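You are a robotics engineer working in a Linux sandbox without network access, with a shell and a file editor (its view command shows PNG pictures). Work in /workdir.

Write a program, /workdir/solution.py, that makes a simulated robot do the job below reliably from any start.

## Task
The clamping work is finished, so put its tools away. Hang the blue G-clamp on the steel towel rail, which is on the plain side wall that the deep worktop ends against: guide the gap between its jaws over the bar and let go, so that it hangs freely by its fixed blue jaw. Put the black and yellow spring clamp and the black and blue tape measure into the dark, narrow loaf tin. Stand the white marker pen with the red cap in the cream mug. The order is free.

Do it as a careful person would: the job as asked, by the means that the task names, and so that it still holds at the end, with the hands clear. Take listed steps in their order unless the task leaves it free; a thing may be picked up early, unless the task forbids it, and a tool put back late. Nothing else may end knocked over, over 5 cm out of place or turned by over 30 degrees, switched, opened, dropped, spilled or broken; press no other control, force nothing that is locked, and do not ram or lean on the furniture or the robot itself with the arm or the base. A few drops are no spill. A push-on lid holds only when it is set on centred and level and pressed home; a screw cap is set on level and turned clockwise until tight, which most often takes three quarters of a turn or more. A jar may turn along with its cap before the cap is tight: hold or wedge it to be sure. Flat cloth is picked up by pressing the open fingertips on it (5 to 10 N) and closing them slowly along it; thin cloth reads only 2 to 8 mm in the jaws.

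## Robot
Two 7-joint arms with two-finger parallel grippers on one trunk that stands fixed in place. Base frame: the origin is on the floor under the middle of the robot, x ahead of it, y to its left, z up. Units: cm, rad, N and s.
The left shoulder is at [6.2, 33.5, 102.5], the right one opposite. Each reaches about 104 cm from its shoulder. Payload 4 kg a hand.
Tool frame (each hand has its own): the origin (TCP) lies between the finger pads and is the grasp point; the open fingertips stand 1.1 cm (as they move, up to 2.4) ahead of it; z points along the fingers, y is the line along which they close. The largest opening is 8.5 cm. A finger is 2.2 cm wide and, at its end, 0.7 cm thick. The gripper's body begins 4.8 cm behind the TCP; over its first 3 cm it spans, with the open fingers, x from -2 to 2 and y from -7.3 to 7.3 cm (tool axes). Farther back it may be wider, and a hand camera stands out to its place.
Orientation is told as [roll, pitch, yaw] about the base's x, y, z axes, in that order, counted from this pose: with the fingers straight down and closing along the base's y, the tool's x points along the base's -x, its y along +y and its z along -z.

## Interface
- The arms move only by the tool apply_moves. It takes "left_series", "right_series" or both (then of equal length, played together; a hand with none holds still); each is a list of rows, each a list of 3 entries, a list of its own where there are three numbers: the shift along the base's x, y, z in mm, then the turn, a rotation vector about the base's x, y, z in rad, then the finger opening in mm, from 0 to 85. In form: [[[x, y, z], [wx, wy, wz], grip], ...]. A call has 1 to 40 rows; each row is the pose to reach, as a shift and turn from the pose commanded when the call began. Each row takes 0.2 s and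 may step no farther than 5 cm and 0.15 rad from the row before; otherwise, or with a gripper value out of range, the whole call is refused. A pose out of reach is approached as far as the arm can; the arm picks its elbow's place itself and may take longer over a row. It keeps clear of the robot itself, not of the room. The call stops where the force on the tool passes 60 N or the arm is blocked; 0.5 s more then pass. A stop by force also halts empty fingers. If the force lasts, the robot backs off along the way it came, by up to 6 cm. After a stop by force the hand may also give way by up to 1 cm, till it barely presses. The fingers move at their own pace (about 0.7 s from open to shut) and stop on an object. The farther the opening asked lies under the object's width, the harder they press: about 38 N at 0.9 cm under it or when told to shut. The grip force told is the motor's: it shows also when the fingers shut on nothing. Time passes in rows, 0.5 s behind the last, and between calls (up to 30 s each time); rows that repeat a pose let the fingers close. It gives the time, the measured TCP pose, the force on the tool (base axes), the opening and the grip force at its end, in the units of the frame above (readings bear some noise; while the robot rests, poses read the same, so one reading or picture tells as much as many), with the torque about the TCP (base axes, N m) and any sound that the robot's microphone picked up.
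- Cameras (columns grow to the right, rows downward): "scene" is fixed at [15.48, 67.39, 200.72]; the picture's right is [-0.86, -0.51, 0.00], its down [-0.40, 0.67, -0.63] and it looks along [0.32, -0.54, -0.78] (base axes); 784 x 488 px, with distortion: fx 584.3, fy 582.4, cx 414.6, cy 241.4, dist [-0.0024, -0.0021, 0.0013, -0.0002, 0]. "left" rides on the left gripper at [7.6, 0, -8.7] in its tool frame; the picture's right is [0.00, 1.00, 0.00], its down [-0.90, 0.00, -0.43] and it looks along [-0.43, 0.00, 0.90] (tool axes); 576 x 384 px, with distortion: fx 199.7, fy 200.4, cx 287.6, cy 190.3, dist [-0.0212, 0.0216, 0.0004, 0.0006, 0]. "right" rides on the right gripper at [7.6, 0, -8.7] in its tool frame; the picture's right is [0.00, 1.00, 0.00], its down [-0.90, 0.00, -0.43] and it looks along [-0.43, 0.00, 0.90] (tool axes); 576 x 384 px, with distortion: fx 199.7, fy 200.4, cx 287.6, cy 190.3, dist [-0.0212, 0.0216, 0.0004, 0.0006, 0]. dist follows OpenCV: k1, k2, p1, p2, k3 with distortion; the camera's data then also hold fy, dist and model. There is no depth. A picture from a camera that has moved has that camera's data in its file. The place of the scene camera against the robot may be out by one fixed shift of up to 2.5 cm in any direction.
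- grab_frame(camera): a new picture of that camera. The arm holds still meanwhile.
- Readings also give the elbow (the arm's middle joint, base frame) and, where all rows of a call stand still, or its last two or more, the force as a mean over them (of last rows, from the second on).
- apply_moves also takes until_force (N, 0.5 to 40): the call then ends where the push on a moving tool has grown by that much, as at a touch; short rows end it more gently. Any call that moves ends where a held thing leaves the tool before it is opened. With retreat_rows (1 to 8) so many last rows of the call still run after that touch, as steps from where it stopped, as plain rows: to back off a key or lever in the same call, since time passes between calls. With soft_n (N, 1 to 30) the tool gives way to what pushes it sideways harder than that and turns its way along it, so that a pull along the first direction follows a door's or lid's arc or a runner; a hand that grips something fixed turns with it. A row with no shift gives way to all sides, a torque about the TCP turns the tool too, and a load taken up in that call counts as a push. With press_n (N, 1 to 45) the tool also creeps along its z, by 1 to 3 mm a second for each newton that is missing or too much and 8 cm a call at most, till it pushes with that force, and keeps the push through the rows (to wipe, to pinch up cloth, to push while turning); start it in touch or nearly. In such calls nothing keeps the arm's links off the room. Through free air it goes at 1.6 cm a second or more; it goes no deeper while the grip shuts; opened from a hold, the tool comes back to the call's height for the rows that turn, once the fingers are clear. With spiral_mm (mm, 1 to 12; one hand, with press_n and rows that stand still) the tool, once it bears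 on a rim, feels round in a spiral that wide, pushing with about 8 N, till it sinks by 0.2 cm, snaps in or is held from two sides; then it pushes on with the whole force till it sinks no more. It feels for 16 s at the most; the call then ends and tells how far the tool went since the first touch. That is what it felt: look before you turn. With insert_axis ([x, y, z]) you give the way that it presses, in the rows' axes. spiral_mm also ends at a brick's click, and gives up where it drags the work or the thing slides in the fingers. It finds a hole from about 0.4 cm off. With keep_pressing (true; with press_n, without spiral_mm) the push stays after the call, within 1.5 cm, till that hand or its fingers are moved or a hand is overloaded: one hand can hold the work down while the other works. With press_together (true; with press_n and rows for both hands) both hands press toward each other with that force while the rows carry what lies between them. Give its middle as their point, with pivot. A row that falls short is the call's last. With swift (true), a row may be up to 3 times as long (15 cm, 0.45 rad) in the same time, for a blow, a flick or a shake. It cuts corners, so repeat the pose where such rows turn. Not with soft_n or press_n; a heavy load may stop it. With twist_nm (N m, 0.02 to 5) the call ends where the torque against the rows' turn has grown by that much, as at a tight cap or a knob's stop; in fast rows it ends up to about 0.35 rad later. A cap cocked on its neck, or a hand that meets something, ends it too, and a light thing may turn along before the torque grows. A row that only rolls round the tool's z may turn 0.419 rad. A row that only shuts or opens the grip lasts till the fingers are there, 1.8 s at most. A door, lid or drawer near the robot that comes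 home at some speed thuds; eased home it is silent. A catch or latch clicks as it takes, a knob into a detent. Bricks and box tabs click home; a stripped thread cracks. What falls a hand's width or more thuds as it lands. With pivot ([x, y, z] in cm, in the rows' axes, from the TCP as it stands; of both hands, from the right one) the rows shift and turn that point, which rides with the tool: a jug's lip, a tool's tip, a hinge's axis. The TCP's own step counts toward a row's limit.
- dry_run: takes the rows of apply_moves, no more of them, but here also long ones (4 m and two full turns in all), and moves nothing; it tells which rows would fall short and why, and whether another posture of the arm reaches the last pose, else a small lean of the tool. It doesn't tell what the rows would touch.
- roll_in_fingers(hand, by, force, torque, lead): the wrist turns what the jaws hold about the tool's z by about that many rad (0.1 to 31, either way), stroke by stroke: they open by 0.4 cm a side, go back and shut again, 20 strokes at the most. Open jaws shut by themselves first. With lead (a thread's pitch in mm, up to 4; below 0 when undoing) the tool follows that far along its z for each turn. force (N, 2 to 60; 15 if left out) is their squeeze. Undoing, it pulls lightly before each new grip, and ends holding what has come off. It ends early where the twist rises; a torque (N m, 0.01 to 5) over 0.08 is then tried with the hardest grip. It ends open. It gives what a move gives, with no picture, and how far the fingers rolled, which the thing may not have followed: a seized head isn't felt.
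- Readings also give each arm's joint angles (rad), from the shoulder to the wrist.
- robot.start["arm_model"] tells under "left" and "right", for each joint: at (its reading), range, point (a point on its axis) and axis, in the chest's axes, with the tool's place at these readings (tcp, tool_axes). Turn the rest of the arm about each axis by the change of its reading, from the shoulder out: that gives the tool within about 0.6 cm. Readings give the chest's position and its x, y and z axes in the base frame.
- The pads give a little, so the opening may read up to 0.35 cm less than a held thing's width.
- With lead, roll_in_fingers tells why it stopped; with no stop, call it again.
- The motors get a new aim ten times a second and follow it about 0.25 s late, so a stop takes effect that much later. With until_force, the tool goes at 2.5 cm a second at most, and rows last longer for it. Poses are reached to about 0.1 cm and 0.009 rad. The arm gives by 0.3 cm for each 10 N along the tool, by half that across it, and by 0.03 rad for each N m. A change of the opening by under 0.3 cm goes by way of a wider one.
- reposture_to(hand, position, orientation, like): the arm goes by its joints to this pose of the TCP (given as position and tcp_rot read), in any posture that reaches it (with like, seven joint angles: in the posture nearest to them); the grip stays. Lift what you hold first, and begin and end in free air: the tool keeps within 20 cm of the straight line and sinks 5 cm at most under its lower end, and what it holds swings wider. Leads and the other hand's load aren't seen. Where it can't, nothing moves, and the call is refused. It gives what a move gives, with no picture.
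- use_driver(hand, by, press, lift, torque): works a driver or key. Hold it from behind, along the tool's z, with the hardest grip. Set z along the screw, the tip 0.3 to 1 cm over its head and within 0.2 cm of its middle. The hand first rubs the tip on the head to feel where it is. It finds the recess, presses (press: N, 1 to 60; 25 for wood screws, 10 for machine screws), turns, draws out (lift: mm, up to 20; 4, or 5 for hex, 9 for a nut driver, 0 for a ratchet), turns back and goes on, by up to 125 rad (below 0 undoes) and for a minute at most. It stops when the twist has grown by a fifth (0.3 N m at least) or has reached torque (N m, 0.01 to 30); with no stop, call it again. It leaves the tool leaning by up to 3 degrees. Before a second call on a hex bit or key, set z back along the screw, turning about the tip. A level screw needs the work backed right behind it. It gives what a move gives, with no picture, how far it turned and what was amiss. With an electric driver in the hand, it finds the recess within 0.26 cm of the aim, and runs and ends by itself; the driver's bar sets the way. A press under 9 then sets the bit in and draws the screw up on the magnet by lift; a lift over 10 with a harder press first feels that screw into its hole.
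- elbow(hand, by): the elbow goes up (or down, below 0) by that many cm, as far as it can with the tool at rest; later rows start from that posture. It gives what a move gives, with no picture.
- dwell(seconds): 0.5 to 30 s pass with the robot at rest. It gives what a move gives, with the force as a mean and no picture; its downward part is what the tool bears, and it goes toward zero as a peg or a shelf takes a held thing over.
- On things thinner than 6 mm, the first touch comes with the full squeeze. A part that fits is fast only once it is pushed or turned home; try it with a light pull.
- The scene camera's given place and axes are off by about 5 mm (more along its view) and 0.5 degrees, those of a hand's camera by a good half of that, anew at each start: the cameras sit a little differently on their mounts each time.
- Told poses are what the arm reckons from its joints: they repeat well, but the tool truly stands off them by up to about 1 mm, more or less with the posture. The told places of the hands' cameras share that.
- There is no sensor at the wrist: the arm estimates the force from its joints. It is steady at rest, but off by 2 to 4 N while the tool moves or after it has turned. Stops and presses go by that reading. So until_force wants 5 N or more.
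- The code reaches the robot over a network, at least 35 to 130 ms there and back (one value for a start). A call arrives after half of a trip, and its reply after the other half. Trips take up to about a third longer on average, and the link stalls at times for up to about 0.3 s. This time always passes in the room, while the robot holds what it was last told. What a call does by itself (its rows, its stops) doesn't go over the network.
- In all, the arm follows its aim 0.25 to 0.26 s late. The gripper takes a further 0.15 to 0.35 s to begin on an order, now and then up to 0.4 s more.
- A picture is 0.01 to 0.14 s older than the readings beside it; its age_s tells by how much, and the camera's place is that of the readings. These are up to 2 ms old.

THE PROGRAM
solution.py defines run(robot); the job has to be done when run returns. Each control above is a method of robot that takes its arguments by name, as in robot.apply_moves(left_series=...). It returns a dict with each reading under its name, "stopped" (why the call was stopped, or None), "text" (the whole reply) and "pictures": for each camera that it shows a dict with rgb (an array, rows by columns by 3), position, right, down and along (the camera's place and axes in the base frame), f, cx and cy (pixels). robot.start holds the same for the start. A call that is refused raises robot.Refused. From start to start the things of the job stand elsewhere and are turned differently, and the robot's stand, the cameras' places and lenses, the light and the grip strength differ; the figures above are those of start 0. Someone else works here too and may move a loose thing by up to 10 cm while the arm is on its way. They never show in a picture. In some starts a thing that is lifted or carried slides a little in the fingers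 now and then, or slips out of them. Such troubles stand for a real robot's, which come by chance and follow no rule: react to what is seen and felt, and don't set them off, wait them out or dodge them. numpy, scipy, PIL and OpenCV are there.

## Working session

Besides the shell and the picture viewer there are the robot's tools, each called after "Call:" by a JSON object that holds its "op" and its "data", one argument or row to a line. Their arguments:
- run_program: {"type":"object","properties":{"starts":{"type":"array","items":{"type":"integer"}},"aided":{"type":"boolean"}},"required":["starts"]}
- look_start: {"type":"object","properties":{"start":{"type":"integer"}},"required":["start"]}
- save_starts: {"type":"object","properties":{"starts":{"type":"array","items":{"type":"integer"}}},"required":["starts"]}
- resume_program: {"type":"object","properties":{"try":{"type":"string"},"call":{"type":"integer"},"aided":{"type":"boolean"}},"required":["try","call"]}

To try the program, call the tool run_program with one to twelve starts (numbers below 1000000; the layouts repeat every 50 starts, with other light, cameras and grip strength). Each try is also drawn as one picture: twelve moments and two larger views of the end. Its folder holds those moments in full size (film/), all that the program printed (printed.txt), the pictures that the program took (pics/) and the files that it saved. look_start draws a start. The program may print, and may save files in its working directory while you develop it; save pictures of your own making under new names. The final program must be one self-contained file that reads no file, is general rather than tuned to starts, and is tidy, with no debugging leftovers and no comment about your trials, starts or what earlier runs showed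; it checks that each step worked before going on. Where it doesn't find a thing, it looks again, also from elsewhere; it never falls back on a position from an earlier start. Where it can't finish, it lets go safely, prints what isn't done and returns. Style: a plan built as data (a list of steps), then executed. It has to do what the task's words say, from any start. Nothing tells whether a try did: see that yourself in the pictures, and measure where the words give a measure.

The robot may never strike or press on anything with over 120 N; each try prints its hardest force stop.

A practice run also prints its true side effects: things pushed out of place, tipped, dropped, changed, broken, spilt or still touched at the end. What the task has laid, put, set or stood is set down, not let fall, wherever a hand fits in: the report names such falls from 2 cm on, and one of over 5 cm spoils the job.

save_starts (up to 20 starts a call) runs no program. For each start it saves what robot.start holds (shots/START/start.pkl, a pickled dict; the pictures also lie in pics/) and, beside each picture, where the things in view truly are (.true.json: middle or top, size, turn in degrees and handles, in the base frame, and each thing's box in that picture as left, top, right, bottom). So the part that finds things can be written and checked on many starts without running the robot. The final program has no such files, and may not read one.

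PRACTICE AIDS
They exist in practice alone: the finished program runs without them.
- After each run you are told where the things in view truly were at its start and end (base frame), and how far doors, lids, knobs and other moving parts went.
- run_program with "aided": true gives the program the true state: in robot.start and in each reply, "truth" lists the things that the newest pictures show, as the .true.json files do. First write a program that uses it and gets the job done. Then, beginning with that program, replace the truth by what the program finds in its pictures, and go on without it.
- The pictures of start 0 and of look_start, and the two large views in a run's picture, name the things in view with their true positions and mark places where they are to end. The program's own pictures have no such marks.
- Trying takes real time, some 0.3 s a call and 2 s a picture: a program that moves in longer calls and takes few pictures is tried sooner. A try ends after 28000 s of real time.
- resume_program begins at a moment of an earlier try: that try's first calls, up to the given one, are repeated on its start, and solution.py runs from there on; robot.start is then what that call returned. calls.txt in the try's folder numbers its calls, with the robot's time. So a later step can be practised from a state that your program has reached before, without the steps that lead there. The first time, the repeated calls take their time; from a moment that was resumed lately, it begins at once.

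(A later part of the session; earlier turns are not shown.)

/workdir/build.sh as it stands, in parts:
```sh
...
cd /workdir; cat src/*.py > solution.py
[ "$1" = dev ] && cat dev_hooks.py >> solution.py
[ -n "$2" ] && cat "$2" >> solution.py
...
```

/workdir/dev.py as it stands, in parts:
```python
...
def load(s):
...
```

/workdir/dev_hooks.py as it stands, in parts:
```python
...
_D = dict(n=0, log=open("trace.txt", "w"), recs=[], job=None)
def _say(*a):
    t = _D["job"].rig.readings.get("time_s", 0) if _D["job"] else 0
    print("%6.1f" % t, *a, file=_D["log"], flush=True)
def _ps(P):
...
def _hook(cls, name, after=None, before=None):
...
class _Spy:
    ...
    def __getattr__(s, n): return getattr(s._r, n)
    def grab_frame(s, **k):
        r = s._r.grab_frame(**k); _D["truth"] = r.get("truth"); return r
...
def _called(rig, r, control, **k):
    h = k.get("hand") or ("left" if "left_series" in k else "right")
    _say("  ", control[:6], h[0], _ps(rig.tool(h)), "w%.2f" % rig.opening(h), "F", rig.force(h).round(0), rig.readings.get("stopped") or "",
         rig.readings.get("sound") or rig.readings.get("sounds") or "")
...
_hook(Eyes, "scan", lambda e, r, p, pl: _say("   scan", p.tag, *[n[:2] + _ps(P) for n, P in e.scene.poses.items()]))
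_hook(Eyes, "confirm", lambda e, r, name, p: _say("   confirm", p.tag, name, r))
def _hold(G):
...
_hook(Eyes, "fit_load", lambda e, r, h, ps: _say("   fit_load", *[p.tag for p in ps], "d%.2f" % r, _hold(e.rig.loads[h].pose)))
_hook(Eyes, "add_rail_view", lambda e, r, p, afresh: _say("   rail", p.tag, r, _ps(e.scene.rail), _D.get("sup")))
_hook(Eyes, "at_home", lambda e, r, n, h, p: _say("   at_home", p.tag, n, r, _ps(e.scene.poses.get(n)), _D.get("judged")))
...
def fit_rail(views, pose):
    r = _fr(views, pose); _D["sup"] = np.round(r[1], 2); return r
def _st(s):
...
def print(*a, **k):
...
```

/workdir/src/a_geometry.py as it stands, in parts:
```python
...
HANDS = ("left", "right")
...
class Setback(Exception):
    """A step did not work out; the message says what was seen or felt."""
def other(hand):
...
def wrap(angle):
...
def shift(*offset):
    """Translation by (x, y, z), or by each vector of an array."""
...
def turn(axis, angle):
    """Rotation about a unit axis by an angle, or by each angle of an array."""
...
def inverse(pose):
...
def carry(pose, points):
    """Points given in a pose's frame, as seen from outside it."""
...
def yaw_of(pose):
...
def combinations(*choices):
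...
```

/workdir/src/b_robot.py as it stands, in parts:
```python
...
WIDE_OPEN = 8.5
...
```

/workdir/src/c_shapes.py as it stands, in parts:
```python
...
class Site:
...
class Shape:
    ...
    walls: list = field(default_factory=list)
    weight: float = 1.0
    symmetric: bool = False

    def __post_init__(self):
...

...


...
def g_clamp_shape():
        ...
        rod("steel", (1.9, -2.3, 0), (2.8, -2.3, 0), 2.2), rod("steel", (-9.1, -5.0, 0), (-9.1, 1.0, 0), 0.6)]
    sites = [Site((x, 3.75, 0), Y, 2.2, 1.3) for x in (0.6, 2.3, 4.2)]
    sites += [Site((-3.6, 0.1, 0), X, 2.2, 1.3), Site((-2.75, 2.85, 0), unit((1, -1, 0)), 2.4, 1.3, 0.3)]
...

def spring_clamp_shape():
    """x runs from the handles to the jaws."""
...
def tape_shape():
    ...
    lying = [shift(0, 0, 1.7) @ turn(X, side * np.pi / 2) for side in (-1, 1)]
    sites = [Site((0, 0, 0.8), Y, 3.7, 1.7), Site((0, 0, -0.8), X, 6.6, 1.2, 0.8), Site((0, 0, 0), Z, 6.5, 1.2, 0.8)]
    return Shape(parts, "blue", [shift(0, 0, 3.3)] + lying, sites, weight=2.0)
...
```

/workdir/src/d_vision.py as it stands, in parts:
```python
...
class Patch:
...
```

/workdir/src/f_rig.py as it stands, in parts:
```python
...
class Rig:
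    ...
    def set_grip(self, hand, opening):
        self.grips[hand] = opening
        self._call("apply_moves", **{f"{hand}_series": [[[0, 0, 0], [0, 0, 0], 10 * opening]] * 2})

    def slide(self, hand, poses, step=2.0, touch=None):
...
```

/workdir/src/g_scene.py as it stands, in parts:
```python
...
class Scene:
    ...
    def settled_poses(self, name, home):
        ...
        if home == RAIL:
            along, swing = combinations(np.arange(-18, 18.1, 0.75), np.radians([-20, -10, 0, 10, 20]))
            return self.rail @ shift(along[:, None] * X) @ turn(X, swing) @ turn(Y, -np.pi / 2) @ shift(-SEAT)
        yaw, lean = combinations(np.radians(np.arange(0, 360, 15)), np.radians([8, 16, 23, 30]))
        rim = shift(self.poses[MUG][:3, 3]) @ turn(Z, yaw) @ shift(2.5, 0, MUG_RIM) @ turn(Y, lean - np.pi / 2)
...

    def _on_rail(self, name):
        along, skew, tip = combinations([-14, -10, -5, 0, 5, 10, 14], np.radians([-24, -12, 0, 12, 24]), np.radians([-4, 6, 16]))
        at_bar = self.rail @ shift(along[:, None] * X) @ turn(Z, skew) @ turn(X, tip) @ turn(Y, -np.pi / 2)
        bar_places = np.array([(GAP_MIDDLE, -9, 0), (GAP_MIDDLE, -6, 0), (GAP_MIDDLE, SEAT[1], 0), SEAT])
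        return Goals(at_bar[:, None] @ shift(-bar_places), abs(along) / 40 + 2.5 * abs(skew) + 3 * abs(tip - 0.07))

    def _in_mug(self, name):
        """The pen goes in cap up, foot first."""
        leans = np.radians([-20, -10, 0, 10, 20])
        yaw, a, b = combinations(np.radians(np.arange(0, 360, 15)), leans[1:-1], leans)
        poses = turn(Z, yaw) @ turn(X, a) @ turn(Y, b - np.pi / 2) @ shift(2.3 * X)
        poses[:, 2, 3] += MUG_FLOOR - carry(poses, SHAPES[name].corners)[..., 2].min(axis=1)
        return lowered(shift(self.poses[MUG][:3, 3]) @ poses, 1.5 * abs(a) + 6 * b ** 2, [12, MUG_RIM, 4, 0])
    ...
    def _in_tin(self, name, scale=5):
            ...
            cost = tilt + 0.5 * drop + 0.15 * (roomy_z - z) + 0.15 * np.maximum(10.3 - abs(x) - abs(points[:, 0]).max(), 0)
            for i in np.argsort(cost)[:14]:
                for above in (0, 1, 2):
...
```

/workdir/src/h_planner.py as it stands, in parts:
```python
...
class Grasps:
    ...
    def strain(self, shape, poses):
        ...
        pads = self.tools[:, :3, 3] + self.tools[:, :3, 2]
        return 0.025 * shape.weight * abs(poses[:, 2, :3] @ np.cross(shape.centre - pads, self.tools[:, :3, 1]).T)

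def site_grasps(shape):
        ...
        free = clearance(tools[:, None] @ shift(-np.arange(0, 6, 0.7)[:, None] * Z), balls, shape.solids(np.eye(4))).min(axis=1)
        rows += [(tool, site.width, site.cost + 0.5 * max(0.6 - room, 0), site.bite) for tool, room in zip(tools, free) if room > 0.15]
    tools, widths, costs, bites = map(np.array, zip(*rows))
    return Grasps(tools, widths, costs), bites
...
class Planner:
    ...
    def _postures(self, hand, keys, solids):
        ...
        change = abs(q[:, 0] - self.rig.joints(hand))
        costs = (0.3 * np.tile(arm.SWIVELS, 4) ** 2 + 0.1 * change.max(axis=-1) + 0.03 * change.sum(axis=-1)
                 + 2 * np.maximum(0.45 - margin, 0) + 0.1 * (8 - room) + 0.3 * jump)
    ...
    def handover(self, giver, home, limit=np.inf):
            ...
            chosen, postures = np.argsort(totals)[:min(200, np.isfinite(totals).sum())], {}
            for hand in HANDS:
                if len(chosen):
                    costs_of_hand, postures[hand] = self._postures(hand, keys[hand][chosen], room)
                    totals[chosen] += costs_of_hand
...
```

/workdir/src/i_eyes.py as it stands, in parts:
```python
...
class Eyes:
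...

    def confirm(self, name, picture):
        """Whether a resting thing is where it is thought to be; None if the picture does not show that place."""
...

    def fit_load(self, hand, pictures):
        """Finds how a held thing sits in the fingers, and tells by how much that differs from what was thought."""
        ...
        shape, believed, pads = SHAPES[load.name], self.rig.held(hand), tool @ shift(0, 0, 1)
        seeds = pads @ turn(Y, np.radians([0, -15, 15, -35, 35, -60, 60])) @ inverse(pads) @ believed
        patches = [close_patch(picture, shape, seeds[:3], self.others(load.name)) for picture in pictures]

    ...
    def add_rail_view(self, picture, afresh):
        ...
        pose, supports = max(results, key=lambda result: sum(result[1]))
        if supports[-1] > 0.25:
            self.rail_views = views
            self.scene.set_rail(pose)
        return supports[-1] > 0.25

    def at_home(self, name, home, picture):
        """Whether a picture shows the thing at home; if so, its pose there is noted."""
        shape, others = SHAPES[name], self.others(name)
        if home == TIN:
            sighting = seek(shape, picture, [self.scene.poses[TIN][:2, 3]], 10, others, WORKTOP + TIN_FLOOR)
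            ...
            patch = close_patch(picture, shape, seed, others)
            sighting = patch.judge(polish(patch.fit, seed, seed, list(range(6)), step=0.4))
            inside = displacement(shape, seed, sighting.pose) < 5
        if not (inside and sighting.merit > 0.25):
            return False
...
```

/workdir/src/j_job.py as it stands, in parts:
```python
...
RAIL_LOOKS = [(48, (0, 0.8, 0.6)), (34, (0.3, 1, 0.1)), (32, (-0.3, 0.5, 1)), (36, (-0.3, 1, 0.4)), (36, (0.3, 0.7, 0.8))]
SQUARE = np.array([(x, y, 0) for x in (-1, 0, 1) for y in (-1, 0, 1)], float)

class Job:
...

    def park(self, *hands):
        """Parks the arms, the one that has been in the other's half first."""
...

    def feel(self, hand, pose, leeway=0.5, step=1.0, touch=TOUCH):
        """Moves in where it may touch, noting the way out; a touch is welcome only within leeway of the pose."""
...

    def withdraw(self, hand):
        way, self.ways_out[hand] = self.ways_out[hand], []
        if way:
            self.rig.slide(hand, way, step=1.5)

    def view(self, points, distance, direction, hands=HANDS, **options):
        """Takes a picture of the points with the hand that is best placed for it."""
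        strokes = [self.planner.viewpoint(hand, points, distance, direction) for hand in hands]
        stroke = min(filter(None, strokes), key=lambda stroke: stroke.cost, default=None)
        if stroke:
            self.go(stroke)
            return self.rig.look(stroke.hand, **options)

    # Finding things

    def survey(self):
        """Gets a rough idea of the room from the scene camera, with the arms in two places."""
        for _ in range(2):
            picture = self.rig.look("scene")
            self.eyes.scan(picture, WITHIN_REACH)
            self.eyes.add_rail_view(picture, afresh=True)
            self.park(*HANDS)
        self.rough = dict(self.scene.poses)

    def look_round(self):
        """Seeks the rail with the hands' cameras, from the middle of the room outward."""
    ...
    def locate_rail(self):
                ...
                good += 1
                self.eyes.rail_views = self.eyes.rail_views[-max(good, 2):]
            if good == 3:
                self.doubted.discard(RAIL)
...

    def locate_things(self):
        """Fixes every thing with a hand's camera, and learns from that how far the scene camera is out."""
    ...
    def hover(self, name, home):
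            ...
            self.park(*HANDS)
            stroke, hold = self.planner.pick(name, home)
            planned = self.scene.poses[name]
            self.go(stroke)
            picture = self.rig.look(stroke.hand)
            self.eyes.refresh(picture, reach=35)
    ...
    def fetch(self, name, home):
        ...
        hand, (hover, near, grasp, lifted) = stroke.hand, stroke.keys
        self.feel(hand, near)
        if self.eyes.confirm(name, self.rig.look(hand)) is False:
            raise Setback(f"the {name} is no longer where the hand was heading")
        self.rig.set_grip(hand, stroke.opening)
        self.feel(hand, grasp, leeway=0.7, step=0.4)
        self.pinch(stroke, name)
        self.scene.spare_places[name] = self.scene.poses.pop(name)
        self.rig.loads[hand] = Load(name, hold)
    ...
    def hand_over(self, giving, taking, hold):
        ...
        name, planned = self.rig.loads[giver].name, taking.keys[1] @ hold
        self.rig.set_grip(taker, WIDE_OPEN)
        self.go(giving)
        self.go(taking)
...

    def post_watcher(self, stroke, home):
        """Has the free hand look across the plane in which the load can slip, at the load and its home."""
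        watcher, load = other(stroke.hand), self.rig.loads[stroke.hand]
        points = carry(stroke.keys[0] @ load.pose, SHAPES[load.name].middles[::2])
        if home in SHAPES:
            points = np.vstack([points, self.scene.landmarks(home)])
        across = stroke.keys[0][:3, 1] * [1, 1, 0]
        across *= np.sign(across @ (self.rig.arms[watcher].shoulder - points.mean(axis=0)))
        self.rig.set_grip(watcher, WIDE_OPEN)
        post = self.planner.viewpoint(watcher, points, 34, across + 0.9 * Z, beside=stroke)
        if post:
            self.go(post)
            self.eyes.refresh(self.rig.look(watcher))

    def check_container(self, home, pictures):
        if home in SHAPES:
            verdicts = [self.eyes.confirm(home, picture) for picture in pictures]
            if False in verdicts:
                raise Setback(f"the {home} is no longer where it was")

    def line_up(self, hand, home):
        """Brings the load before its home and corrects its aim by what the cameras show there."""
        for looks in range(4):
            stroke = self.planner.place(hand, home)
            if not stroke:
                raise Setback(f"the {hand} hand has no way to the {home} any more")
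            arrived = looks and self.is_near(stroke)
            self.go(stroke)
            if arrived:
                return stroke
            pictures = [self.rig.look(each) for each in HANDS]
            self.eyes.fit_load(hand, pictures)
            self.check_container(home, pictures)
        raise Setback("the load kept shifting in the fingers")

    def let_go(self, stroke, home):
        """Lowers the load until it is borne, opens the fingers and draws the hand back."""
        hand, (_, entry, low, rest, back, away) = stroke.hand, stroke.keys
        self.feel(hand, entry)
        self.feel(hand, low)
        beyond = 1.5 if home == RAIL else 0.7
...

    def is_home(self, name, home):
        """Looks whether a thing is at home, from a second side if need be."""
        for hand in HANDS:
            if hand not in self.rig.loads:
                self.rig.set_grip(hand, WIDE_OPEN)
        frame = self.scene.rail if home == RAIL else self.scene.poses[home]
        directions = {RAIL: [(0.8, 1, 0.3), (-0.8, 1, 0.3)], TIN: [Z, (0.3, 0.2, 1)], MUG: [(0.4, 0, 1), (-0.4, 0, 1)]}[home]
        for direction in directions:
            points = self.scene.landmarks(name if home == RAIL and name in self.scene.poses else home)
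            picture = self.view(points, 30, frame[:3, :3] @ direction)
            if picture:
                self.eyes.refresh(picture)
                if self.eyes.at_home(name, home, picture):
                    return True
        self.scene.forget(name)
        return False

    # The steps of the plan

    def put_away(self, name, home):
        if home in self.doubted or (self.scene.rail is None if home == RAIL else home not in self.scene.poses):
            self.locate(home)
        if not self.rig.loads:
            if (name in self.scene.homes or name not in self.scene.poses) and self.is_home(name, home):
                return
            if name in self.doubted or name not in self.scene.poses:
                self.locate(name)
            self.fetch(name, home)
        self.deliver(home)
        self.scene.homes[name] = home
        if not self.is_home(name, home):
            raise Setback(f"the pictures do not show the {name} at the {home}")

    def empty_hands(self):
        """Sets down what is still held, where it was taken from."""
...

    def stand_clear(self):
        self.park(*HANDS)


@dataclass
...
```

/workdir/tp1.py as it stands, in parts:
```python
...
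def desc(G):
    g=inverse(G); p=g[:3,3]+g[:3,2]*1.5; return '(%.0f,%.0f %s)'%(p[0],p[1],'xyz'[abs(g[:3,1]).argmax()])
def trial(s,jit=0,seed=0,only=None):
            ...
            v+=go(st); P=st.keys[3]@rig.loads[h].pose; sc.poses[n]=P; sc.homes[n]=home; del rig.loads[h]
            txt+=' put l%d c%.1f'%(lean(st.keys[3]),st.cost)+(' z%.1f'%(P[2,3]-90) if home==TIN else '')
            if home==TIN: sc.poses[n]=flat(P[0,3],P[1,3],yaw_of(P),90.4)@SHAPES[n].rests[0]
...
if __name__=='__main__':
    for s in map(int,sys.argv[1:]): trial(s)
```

View /workdir/view/o.png

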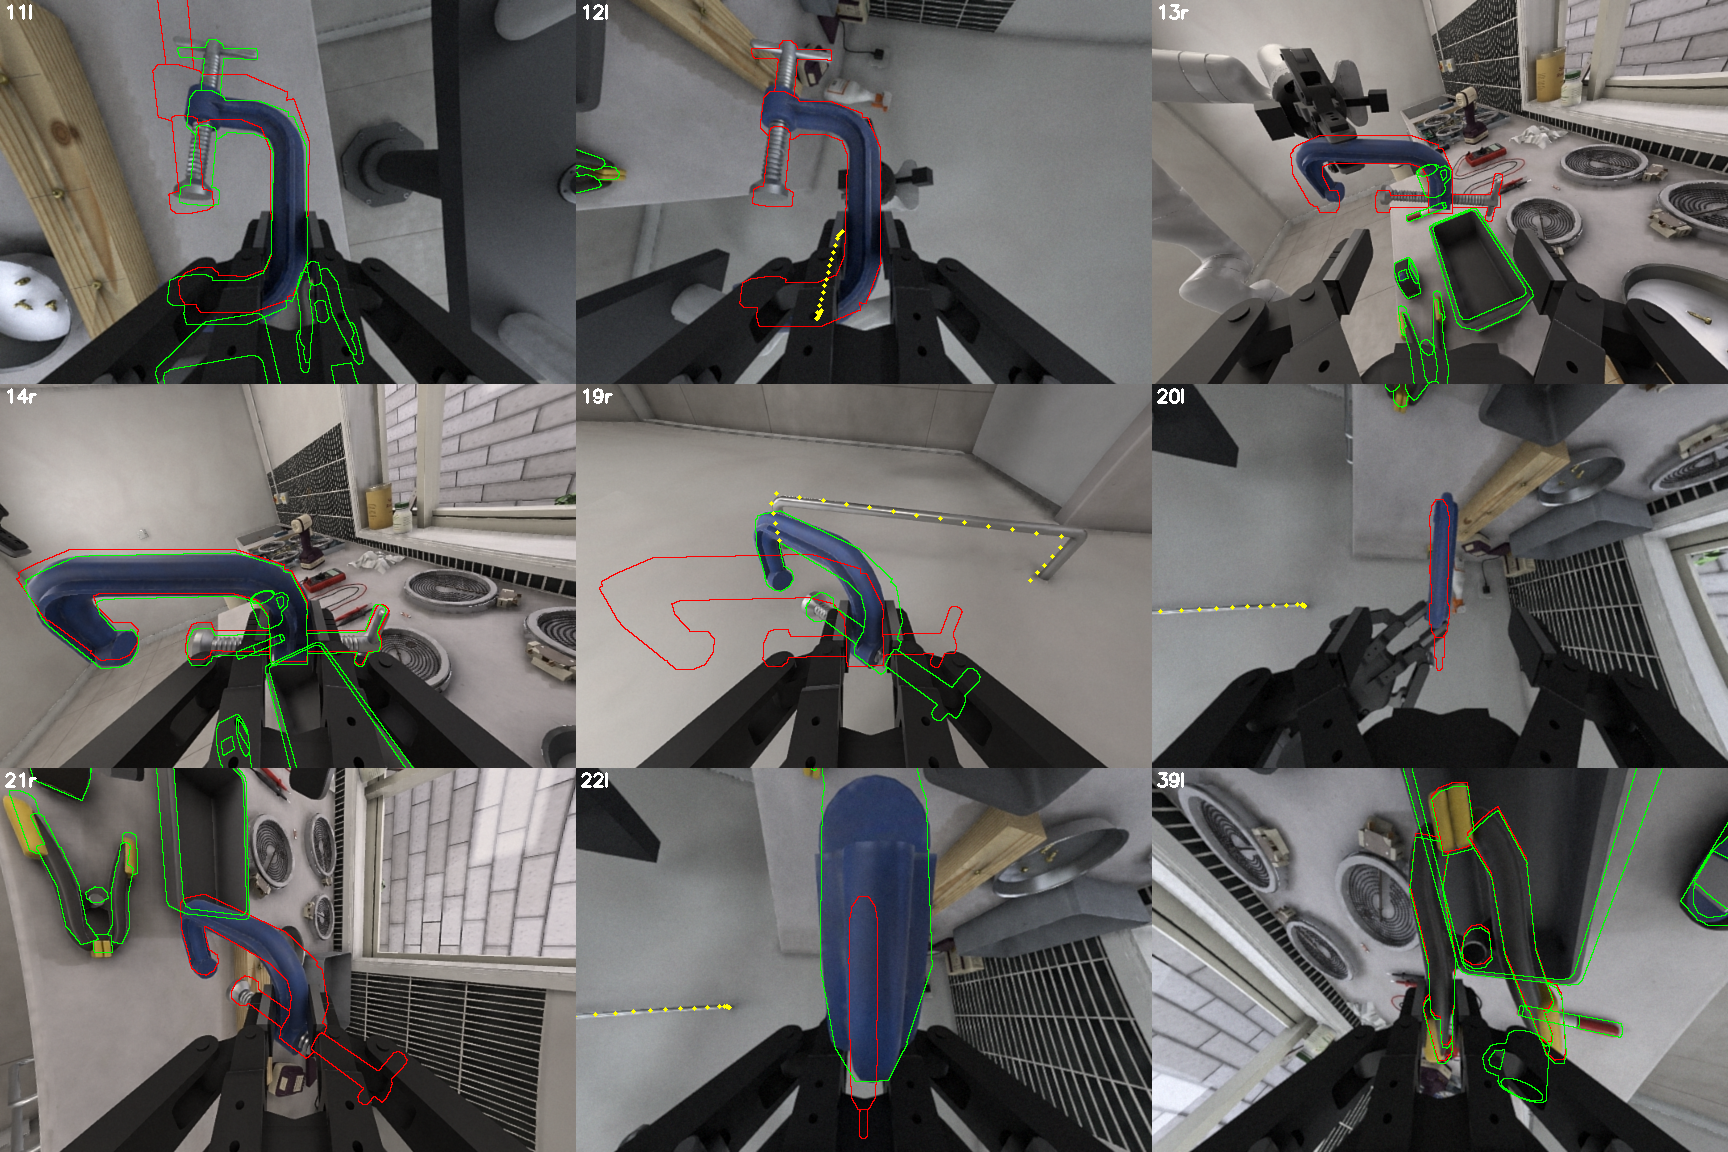

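```bash
cd /workdir; python - <<'E'
import pickle
R=pickle.load(open('runs/008_start29/recs.pkl','rb'))
for i in (11,14,19,22,35,52,67,77,80): 
    r=R[i]['before']['readings']; print(i,r['left_gripper_force'],r['right_gripper_force'],r['left_ft_torque'],r['right_ft_torque'])
E
grep -h -i "grip.*force\|gforce" runs/00[3-6]*/printed.txt | head -5; grep "stopped" runs/008*/trace.txt | cut -c1-500 | head -3
python - <<'E'
p='/workdir/src/c_shapes.py'; s=open(p).read()
a=s.index("    sites = [Site((x, 3.75, 0), Y"); b=s.index("def spring_clamp_shape")
s=s[:a]+'''    sites = [Site((x, 3.75, 0), Y, 2.2, 1.3) for x in (-0.6, 0.2, 1.1, 2.0, 3.0, 3.8)]
    sites += [Site((-3.6, 0.1, 0), X, 2.2, 1.3, 2.5)]
    sites += [Site((x, y, 0), Z, 1.5, 1.5, 0.5) for x, y in ((-3.3, 1.6), (0.5, 3.5), (3.5, 3.5))]
    return Shape(parts, "blue", [shift(0, 0, 1.3), shift(0, 0, 1.3) @ turn(X, np.pi)], sites, weight=7.0, balance=(1.0, 0.5, 0))


'''+s[b:]
s=s.replace("    weight: float = 1.0\n","    weight: float = 1.0\n    balance: tuple = (0, 0, 0)\n")
s=s.replace("Site((0, 0, 0.8), Y, 3.7, 1.7)","Site((0, 0, 0.8), Y, 3.5, 1.7)")
open(p,'w').write(s)
p='/workdir/src/h_planner.py'; s=open(p).read()
s=s.replace("np.cross(shape.centre - pads,","np.cross(shape.balance - pads,")
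s=s.replace('''        rows += [(tool, site.width, site.cost + 0.5 * max(0.6 - room, 0), site.bite) for tool, room in zip(tools, free) if room > 0.15]
''','''        cost = site.cost + (shape.weight * np.linalg.norm(np.cross(np.subtract(site.point, shape.balance), site.closing)) / 16) ** 2
        rows += [(tool, site.width, cost + 0.5 * max(0.6 - room, 0), site.bite) for tool, room in zip(tools, free) if room > 0.15]
''')
open(p,'w').write(s)
p='/workdir/src/g_scene.py'; s=open(p).read()
a=s.index("    def _on_rail("); b=s.index("    def _in_mug(")
s=s[:a]+'''    def _on_rail(self, name):
        """The gap between the jaws passes level over the bar, and then the fixed jaw comes down on it."""
        along, skew, tip, lean = combinations(np.arange(-12, 13, 4), np.radians(np.arange(-45, 46, 15)),
                                              np.radians([-4, 4, 14]), np.radians([-10, 0, 10]))
        seated = shift(along[:, None] * X) @ turn(Y, lean) @ turn(X, tip) @ turn(Z, skew) @ turn(Y, -np.pi / 2) @ shift(-SEAT)
        lift = SEAT[0] - GAP_MIDDLE
        offsets = np.array([(0, 10.5, lift), (0, 7, lift), (0, 0, lift), (0, 0, 0)])
        ways = self.rail @ shift(along[:, None, None] * X) @ turn(X, tip)[:, None] @ shift(offsets) @ turn(X, -tip)[:, None]
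        costs = abs(along) / 40 + 1.5 * skew ** 2 + 3 * abs(tip - 0.07) + 3 * abs(lean)
        return Goals(ways @ shift(-along[:, None, None] * X) @ seated[:, None], costs)

'''+s[b:]
open(p,'w').write(s)
p='/workdir/tp1.py'; s=open(p).read()
s=s.replace("for s in map(int,sys.argv[1:]): trial(s)","only=[n for n in SHAPES if n[:2] in os.environ.get('ONLY','')]\n    for s in map(int,sys.argv[1:]): trial(s,only=only)")
s=s.replace("return '(%.0f,%.0f %s)'%(p[0],p[1],","return '(%.1f,%.0f %s)'%(p[0],p[1],")
s=s.replace("if home==TIN else '')","if home==TIN else ' sk%d'%np.degrees(wrap(yaw_of(inverse(sc.rail)@P@turn(Z,np.pi/2))-np.pi/2)) if home==RAIL else '')")
open(p,'w').write(s)
E
export ONLY=G-; (python tp1.py $(seq 0 19) > /tmp/a.txt 2>&1 &); python tp1.py $(seq 20 39) > /tmp/b.txt 2>&1; sleep 20; cat /tmp/a.txt /tmp/b.txt
```

```text
11 26.3 0.1 [0.54, -0.38, -0.03] [0.27, -0.35, -0.24]
14 0.0 25.9 [0.11, -0.24, 0.0] [-0.11, -0.37, -0.19]
19 0.0 25.9 [0.08, -0.12, -0.12] [0.36, 0.05, 0.01]
22 25.6 0.0 [0.5, -0.15, -0.08] [0.31, 0.25, 0.11]
35 25.3 0.1 [-0.05, 0.0, -0.06] [0.27, 0.2, 0.17]
52 0.1 25.9 [0.05, 0.06, -0.04] [0.2, 0.04, 0.05]
67 26.5 0.1 [0.5, -0.22, -0.11] [0.24, 0.14, 0.01]
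77 25.6 0.0 [0.43, 0.05, -0.02] [0.33, 0.31, 0.1]
80 0.1 25.9 [0.17, 0.19, -0.1] [-0.21, -0.32, -0.2]
left_gripper_force: 0.0
right_gripper_force: 0.0
left_gripper_force: 0.0
right_gripper_force: 0.1
left_gripper_force: 0.2
 560.9    apply_ r (63.9 7.6 97.5 y89) w3.20 F [ 1. -0. -2.] stopped in row 10 (right hand): the force on the tool changed by as much as was asked; the commanded pose now lies on the row's line, as far along as the tool got 
 668.9    apply_ l (61.9 50.3 102.7 y-122) w1.92 F [ 2. -0.  1.] stopped in row 22 (left hand): the force on the tool changed by as much as was asked; the commanded pose now lies on the row's line, as far along as the tool got 
 794.3    apply_ r (14.6 -60.0 109.5 y84) w1.41 F [ 1. -0. -4.] stopped in row 9 (right hand): the force on the tool changed by as much as was asked; the commanded pose now lies on the row's line, as far along as the tool got 
0 | G-:R(0.4,4 y) l30 r0 c3.9 put l57 c3.0 sk-45 v1 2s
1 | G-:L(-3.6,-0 x) l30 r0 c9.7 >R(3.0,4 y) put l87 c2.4 sk45 v2 4s
2 | G-:R(0.5,4 y) l31 r7 c4.7 put l57 c3.0 sk-45 v1 1s
3 | G-:L(-3.6,0 x) l30 r0 c5.3 put l86 c2.2 sk-45 v2 7s
4 | G-:R(0.2,4 y) l15 r0 c3.9 put l72 c3.3 sk-15 v1 2s
5 | G-:R(-3.6,-0 x) l31 r7 c6.1 put l90 c1.8 sk-30 v3 6s
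6 | G-:L(1.1,4 y) l0 r0 c2.4 put l87 c1.9 sk-45 v3 2s
7 | G-:L(1.1,4 y) l0 r0 c2.2 put l87 c1.9 sk-45 v3 2s
8 | G-:L(1.1,4 y) l0 r0 c2.0 put l87 c1.8 sk-45 v1 1s
9 | G-:L(1.1,4 y) l0 r0 c2.0 put l87 c1.7 sk-45 v1 1s
10 | G-:R(2.8,4 y) l30 r0 c6.1 put l104 c4.3 sk-32 v1 4s
11 | G-:R(1.1,4 y) l16 r15 c3.1 put l89 c1.2 sk-15 v1 1s
12 | G-:R(0.2,4 y) l15 r0 c2.8 put l74 c2.3 sk-15 v1 2s
13 | G-:R(2.4,4 y) l45 r0 c12.2 >L(-3.3,2 z) >R(1.1,4 y) put l89 c0.6 sk-15 v3 5s
14 | G-:L(4.0,4 y) l30 r0 c7.7 >R(-0.6,4 y) put l89 c1.3 sk15 v3 8s
15 | G-:L(1.1,4 y) l0 r0 c1.6 put l88 c1.1 sk-30 v1 1s
16 | G-:R(3.8,4 y) l15 r0 c7.6 >L(-0.6,4 y) put l87 c1.3 sk45 v1 9s
17 | G-:L(4.2,4 y) l45 r0 c8.1 >R(-0.6,4 y) put l87 c1.7 sk45 v2 5s
18 | G-:L(1.1,4 y) l0 r0 c2.5 put l87 c1.7 sk-45 v1 2s
19 | G-:L(-3.6,0 x) l30 r0 c7.0 put l89 c3.4 sk-44 v2 9s
20 | G-:L(4.0,4 y) l30 r0 c8.2 >R(-0.7,4 y) put l72 c1.8 sk45 v3 4s
21 | G-:R(1.1,4 y) l0 r0 c2.1 put l89 c1.7 sk-15 v1 1s
22 | G-:R(0.2,4 y) l15 r0 c3.7 put l72 c3.1 sk-15 v0 2s
23 | G-:R(0.4,4 y) l30 r0 c4.3 put l51 c3.4 sk-45 v3 6s
24 | G-:L(0.2,4 y) l0 r0 c2.6 put l87 c1.7 sk-45 v1 1s
25 | G-:L(1.1,4 y) l0 r0 c2.1 put l87 c1.7 sk-45 v1 1s
26 | G-:R(2.8,4 y) l30 r0 c6.3 put l104 c4.3 sk-32 v1 6s
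27 | G-:L(1.1,4 y) l0 r0 c2.3 put l87 c1.7 sk-45 v1 2s
28 | G-:L(1.1,4 y) l0 r0 c1.5 put l88 c1.3 sk-30 v1 2s
29 | G-:L(3.8,4 y) l0 r0 c7.2 >R(-0.6,4 y) put l89 c1.3 sk15 v4 17s
30 | G-:R(1.1,4 y) l0 r0 c2.1 put l89 c1.7 sk-15 v1 1s
31 | G-:R(0.5,4 y) l31 r7 c3.6 put l57 c2.0 sk-45 v1 1s
32 | G-:R(-0.6,4 y) l15 r0 c3.7 put l72 c2.3 sk-15 v1 2s
33 | G-:L(4.2,4 y) l45 r0 c8.6 >R(-0.7,4 y) put l72 c1.9 sk45 v3 4s
34 | G-:L(1.1,4 y) l16 r15 c4.1 put l87 c2.0 sk-45 v1 1s
35 | G-:L(1.1,4 y) l0 r0 c2.0 put l87 c1.6 sk-45 v1 1s
36 | G-:R(-0.8,4 y) l22 r15 c5.4 put l94 c2.1 sk-15 v3 7s
37 | G-:R(-3.6,0 x) l30 r0 c4.1 put l88 c0.9 sk0 v1 1s
38 | G-:L(1.1,4 y) l0 r0 c2.0 put l88 c1.5 sk-30 v3 3s
39 | G-:L(1.1,4 y) l15 r0 c2.9 put l95 c2.3 sk-45 v1 1s
```

```bash
cd /workdir; python - <<'E'
def sub(p,*pairs):
    s=open(p).read()
    for a,b in pairs:
        assert a in s,(p,a)
        s=s.replace(a,b)
    open(p,'w').write(s)
def cut(p,a,b,new):
    s=open(p).read(); i=s.index(a); j=s.index(b,i) if b else len(s); open(p,'w').write(s[:i]+new+s[j:])
open('ed.py','w').write('''def sub(p,*pairs):
    s=open(p).read()
    for a,b in pairs:
        assert a in s,(p,a)
        s=s.replace(a,b)
    open(p,'w').write(s)
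def cut(p,a,b,new):
    s=open(p).read(); i=s.index(a); j=s.index(b,i) if b else len(s); open(p,'w').write(s[:i]+new+s[j:])
''')
sub('src/f_rig.py',('''        self.grips[hand] = opening
        self._call("apply_moves", **{f"{hand}_series": [[[0, 0, 0], [0, 0, 0], 10 * opening]] * 2})
''','''        if opening != self.grips[hand]:
            self.grips[hand] = opening
            self._call("apply_moves", **{f"{hand}_series": [[[0, 0, 0], [0, 0, 0], 10 * opening]] * 2})
'''))
sub('src/h_planner.py',("+ 0.1 * change.max(axis=-1) + 0.03 * change.sum(axis=-1)","+ 0.4 * np.sqrt(change.max(axis=-1)) + 0.03 * change.sum(axis=-1)"))
J='src/j_job.py'
cut(J,"    def park(self","    def feel(",'''    def park(self, hand):
        """Parks an arm, and first the other one if that is in its way."""
        if self.planner.route(hand, PARKED) is None:
            self.go(self.planner.parked[other(hand)])
        self.go(self.planner.parked[hand])

    def open_free_hands(self):
        for hand in HANDS:
            if hand not in self.rig.loads:
                self.rig.set_grip(hand, WIDE_OPEN)

''')
cut(J,"    def withdraw(self","    # Finding",'''    def withdraw(self, hand):
        """Takes a hand's way out; if that is cut short, its end is kept for one more try."""
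        way = self.ways_out[hand]
        if way:
            self.ways_out[hand] = way[1:][-1:]
            self.rig.slide(hand, way, step=1.5)
            self.ways_out[hand] = []

    def view(self, points, distance, direction, **options):
        """Takes a picture of the points with the hand that is best placed for it, an empty one if possible."""
        self.open_free_hands()
        strokes = [self.planner.viewpoint(hand, points, distance, direction) for hand in HANDS]
        stroke = min(filter(None, strokes), key=lambda stroke: stroke.cost + 3 * (stroke.hand in self.rig.loads), default=None)
        if stroke:
            self.go(stroke)
            return self.rig.look(stroke.hand, **options)

''')
sub(J,("""            self.park(*HANDS)
        self.rough""","""            self.stand_clear()
        self.rough"""),
("""                self.eyes.rail_views = self.eyes.rail_views[-max(good, 2):]
""",""),
("""            self.park(*HANDS)
            stroke, hold = self.planner.pick(name, home)
            planned = self.scene.poses[name]
""","""            stroke, hold = self.planner.pick(name, home)
            planned = self.scene.poses[name]
            self.park(other(stroke.hand))
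"""),
("""        for hand in HANDS:
            self.rig.set_grip(hand, WIDE_OPEN)
        stroke, hold""","""        self.open_free_hands()
        stroke, hold"""),
("""        self.feel(hand, near)
        if self.eyes.confirm(name, self.rig.look(hand)) is False:
            raise Setback(f"the {name} is no longer where the hand was heading")
        self.rig.set_grip(hand, stroke.opening)
""","""        self.rig.set_grip(hand, stroke.opening)
        self.feel(hand, near)
        self.check_place(name, [self.rig.look(hand)])
"""),
("""        self.rig.set_grip(taker, WIDE_OPEN)
        self.go(giving)""","""        self.open_free_hands()
        self.go(giving)"""),
("""    def stand_clear(self):
        self.park(*HANDS)
""","""    def stand_clear(self):
        for hand in HANDS:
            self.park(hand)
"""),
("""    def locate_things(self):""",'''    def check_place(self, name, pictures):
        """Makes sure that a thing still rests where it did, with the scene camera if the pictures do not show it."""
        stays = self.eyes.confirm(name, pictures, 1.0)
        if stays is None:
            stays = self.eyes.confirm(name, [self.rig.look("scene")], 2.2)
        if stays is False:
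            self.doubted.add(name)
            raise Setback(f"the {name} is no longer where it was")

    def locate_things(self):'''),
("for _ in range(2):\n        failed","for _ in range(3):\n        failed"),
)
cut(J,"    def post_watcher(","    def is_home(",'''    def post_watcher(self, stroke, home):
        """Has the free hand look across the plane in which the load can slip, at the load and its home."""
        watcher, load = other(stroke.hand), self.rig.loads[stroke.hand]
        points = np.vstack([carry(self.rig.held(stroke.hand), SHAPES[load.name].middles[::2]), self.scene.landmarks(home)])
        across = stroke.keys[0][:3, 1] * [1, 1, 0]
        across *= np.sign(across @ (self.rig.arms[watcher].shoulder - points.mean(axis=0)))
        self.open_free_hands()
        post = self.planner.viewpoint(watcher, points, 36, across + 0.9 * Z, beside=stroke)
        if post:
            self.go(post)

    def line_up(self, stroke, home):
        """Brings the load before its home and corrects its aim by what the cameras show there."""
        hand = stroke.hand
        self.go(stroke)
        if home in SHAPES:
            self.post_watcher(stroke, home)
        for _ in range(4):
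            pictures = [self.rig.look(each) for each in HANDS]
            self.eyes.fit_load(hand, pictures)
            if home in SHAPES:
                self.check_place(home, pictures)
            elif home == RAIL:
                self.eyes.add_rail_view(self.rig.look(hand, masking_loads=True), afresh=False)
            stroke = self.planner.place(hand, home)
            if not stroke:
                raise Setback(f"the {hand} hand has no way to the {home} any more")
            arrived = self.is_near(stroke)
            self.go(stroke)
            if arrived:
                return stroke
        raise Setback("the load kept shifting in the fingers")

    def let_go(self, stroke, home):
        """Lowers the load until it is borne, opens the fingers and draws the hand back."""
        hand, (_, entry, low, rest, back, away) = stroke.hand, stroke.keys
        name, beyond = self.rig.loads[hand].name, 1.5 if home == RAIL else 0.7
        self.doubted.add(home)
        self.feel(hand, entry)
        self.feel(hand, low)
        borne = self.feel(hand, shift(-beyond * Z) @ rest, leeway=beyond + 1.3, step=0.2, touch=6.0)
        if home == RAIL and not borne:
            raise Setback("the rail did not take the clamp's weight")
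        if home in SHAPES:
            self.check_place(home, [self.rig.look(each) for each in HANDS])
        self.doubted.discard(home)
        self.scene.poses[name] = self.scene.last_seen[name] = self.rig.held(hand)
        self.scene.homes[name] = home
        del self.rig.loads[hand]
        self.ways_out[hand] = [self.rig.tool(hand) @ inverse(rest) @ back, away]
        self.rig.set_grip(hand, stroke.opening)
        self.withdraw(hand)

    def deliver(self, home):
        self.let_go(self.line_up(self.plan_delivery(home), home), home)

''')
cut(J,"    def is_home(","    def stand_clear(",'''    def is_home(self, name, home):
        """Looks whether a thing that was last seen near its home is there, from a second side if need be."""
        frame = self.scene.rail if home == RAIL else self.scene.poses[home]
        if name in self.scene.last_seen and np.linalg.norm((self.scene.last_seen[name] - frame)[:2, 3]) < 16:
            for direction in HOME_LOOKS[home]:
                points = self.scene.landmarks(name if home == RAIL and name in self.scene.poses else home)
                picture = self.view(points, 30, frame[:3, :3] @ direction)
                if picture and self.eyes.at_home(name, home, picture):
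                    return True
        self.scene.forget(name)
        return False

    # The steps of the plan

    def put_away(self, name, home):
        if home in self.doubted or (self.scene.rail is None if home == RAIL else home not in self.scene.poses):
            self.locate(home)
        if not self.rig.loads:
            if (name in self.scene.homes or name not in self.scene.poses) and self.is_home(name, home):
                return
            if name in self.doubted or name not in self.scene.poses:
                self.locate(name)
            self.fetch(name, home)
        self.deliver(home)
        if not self.is_home(name, home):
            raise Setback(f"the pictures do not show the {name} at the {home}")

    def empty_hands(self):
        """Sets down what is still held, where it was taken from."""
        for name in [load.name for load in self.rig.loads.values()]:
            self.deliver(SPARE_PLACE)
            self.scene.forget(name)

''')
sub(J,("SQUARE = np","HOME_LOOKS = {RAIL: [(0.8, 1, 0.3), (-0.8, 1, 0.3)], TIN: [(0, 0, 1), (0.3, 0.2, 1)], MUG: [(0.4, 0, 1), (-0.4, 0, 1)]}\nSQUARE = np"))
I='src/i_eyes.py'
cut(I,"    def confirm(","    def fit_load(",'''    def confirm(self, name, pictures, tolerance):
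        """Whether a resting thing is where it is thought to be; None if no picture shows that place well."""
        shape, pose = SHAPES[name], self.scene.poses[name]
        expected, picture = max(((close_patch(each, shape, pose, self.others(name)).judge(pose), each) for each in pictures),
                                key=lambda pair: pair[0].visible)
        if expected.visible < 0.55:
            return None
        sighting = self.spot(name, picture)
        stays = np.linalg.norm((sighting.pose - pose)[:3, 3]) < tolerance or sighting.rank < expected.rank + 0.1
        return bool(stays and sighting.match > 0.3)

''')
sub(I,("""        seeds = pads @ turn(Y, np.radians([0, -15, 15, -35, 35, -60, 60])) @ inverse(pads) @ believed
""","""        seeds = pads @ turn(Y, np.radians([0, -15, 15, -35, 35, -60, 60, -90, 90])) @ inverse(pads) @ believed
"""),
("""        if supports[-1] > 0.25:
            self.rail_views = views
""","""        if supports[-1] > 0.25:
            near = [view for view in views if np.linalg.norm(view.picture.eye - pose[:3, 3]) < 75]
            self.rail_views = near if len(near) > 1 else views
"""),
("""        shape, others = SHAPES[name], self.others(name)
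        if home == TIN:""","""        self.refresh(picture)
        shape, others = SHAPES[name], self.others(name)
        if home == TIN:"""),
("""            sighting = patch.judge(polish(patch.fit, seed, seed, list(range(6)), step=0.4))
            inside = displacement(shape, seed, sighting.pose) < 5
""","""            sighting = patch.judge(polish(lambda pose: patch.fit(pose) - 0.2 * displacement(shape, seed, pose) ** 2,
                                          seed, seed, list(range(6)), step=0.4))
            inside = displacement(shape, seed, sighting.pose) < 4
"""))
sub('src/g_scene.py',("""            along, swing = combinations(np.arange(-18, 18.1, 0.75), np.radians([-20, -10, 0, 10, 20]))
            return self.rail @ shift(along[:, None] * X) @ turn(X, swing) @ turn(Y, -np.pi / 2) @ shift(-SEAT)
""","""            along, skew, seat = combinations(np.arange(-18, 18.1, 0.75), np.radians(np.arange(-50, 51, 20)), [-1.5, 0, 1])
            hooks = SEAT + seat[:, None] * Y
            swing = np.arctan2(*(hooks - SHAPES[name].balance)[:, 1::-1].T)
            return self.rail @ shift(along[:, None] * X) @ turn(Z, skew) @ turn(Y, -np.pi / 2) @ turn(Z, -swing) @ shift(-hooks)
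"""),
("for i in np.argsort(cost)[:14]:","for i in np.argsort(cost)[:40]:"))
sub('dev_hooks.py',('_hook(Eyes, "confirm", lambda e, r, name, p: _say("   confirm", p.tag, name, r))','_hook(Eyes, "confirm", lambda e, r, name, ps, t: _say("   confirm", *[p.tag for p in ps], name, r))'),
('rig.readings.get("stopped") or ""','(rig.readings.get("stopped") or "")[:90]'),
('"w%.2f" % rig.opening(h),','"w%.2f/%d" % (rig.opening(h), rig.readings[h + "_gripper_force"]),'),
('''    def grab_frame(s, **k):''','''    def reposture_to(s, **k):
        try: return s._r.reposture_to(**k)
        except s._r.Refused:
            rig = _D["job"].rig; _say("REFUSED", k["hand"], "from", rig.joints(k["hand"]).tolist(), "to", np.round(k["like"], 2).tolist(), "other", rig.joints(other(k["hand"])).tolist()); raise
    def grab_frame(s, **k):'''),
('_D["sup"] = np.round(r[1], 2); return r','_D.setdefault("sups", []).append(np.round(r[1], 2)); return r'),
('_D.get("sup")','max(_D.pop("sups", [[0]]), key=sum)'),
('''    t = _D["job"].rig.readings.get("time_s", 0) if _D["job"] else 0
    print("%6.1f" % t,''','''    t = _D["job"].rig.readings.get("time_s", 0) if _D["job"] else 0
    print("%6.1f" % t, "%3d" % _time.process_time(),'''),
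)
E
cat > only_g.py <<'E'
PLAN[:] = [s for s in PLAN if not s.subjects or s.subjects[0] == G_CLAMP]
E
export ONLY=spta; python tp1.py 29 0 2; ./build.sh dev only_g.py
```

```text
29 | sp:L(-2.2,-3 y) l15 r0 c4.0 put l33 c3.2 z3.2 v0 8s | ta:L(-0.2,-0 y) l15 r0 c1.9 put l28 c1.5 z3.9 v1 7s
0 | sp:L(-2.1,-3 y) l8 r7 c4.7 put l38 c3.6 z4.2 v1 2s | ta:L(-0.2,-0 y) l15 r0 c2.5 put l35 c1.7 z4.7 v1 4s
2 | sp:L(-2.1,3 y) l24 r23 c5.5 put l38 c3.1 z5.0 v1 7s | ta:L(0.4,0 y) l30 r0 c2.8 put l41 c2.0 z5.4 v1 7s
2041 solution.py
```

```bash
cd /workdir && ls && wc -l src/*.py solution.py && cat build.sh && cat only_g.py && ls runs
```

```text
build.sh
dev.py
dev_hooks.py
e1.py
e2.py
e3.py
ed.py
lib.py
mont.py
only_g.py
ov.py
pics
runs
shots
solution.py
src
start0
stats.py
stats2.py
study.py
tab.py
tp1.py
tp2.py
tp3.py
tp4.py
tr.sh
tr1.py
tv1.py
tv2.py
tv3.py
tv4.py
view
xlib.py
   192 src/a_geometry.py
   153 src/b_robot.py
   154 src/c_shapes.py
   227 src/d_vision.py
    83 src/e_rail.py
   116 src/f_rig.py
   164 src/g_scene.py
   373 src/h_planner.py
   114 src/i_eyes.py
   384 src/j_job.py
  2041 solution.py
  4001 total
#!/bin/bash
cd /workdir; cat src/*.py > solution.py
[ "$1" = dev ] && cat dev_hooks.py >> solution.py
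[ -n "$2" ] && cat "$2" >> solution.py
python -c "import ast;ast.parse(open('solution.py').read())" && wc -l solution.py
PLAN[:] = [s for s in PLAN if not s.subjects or s.subjects[0] == G_CLAMP]
003_start29
004_start0
005_start29
006_start29
007_start29
008_start29
```

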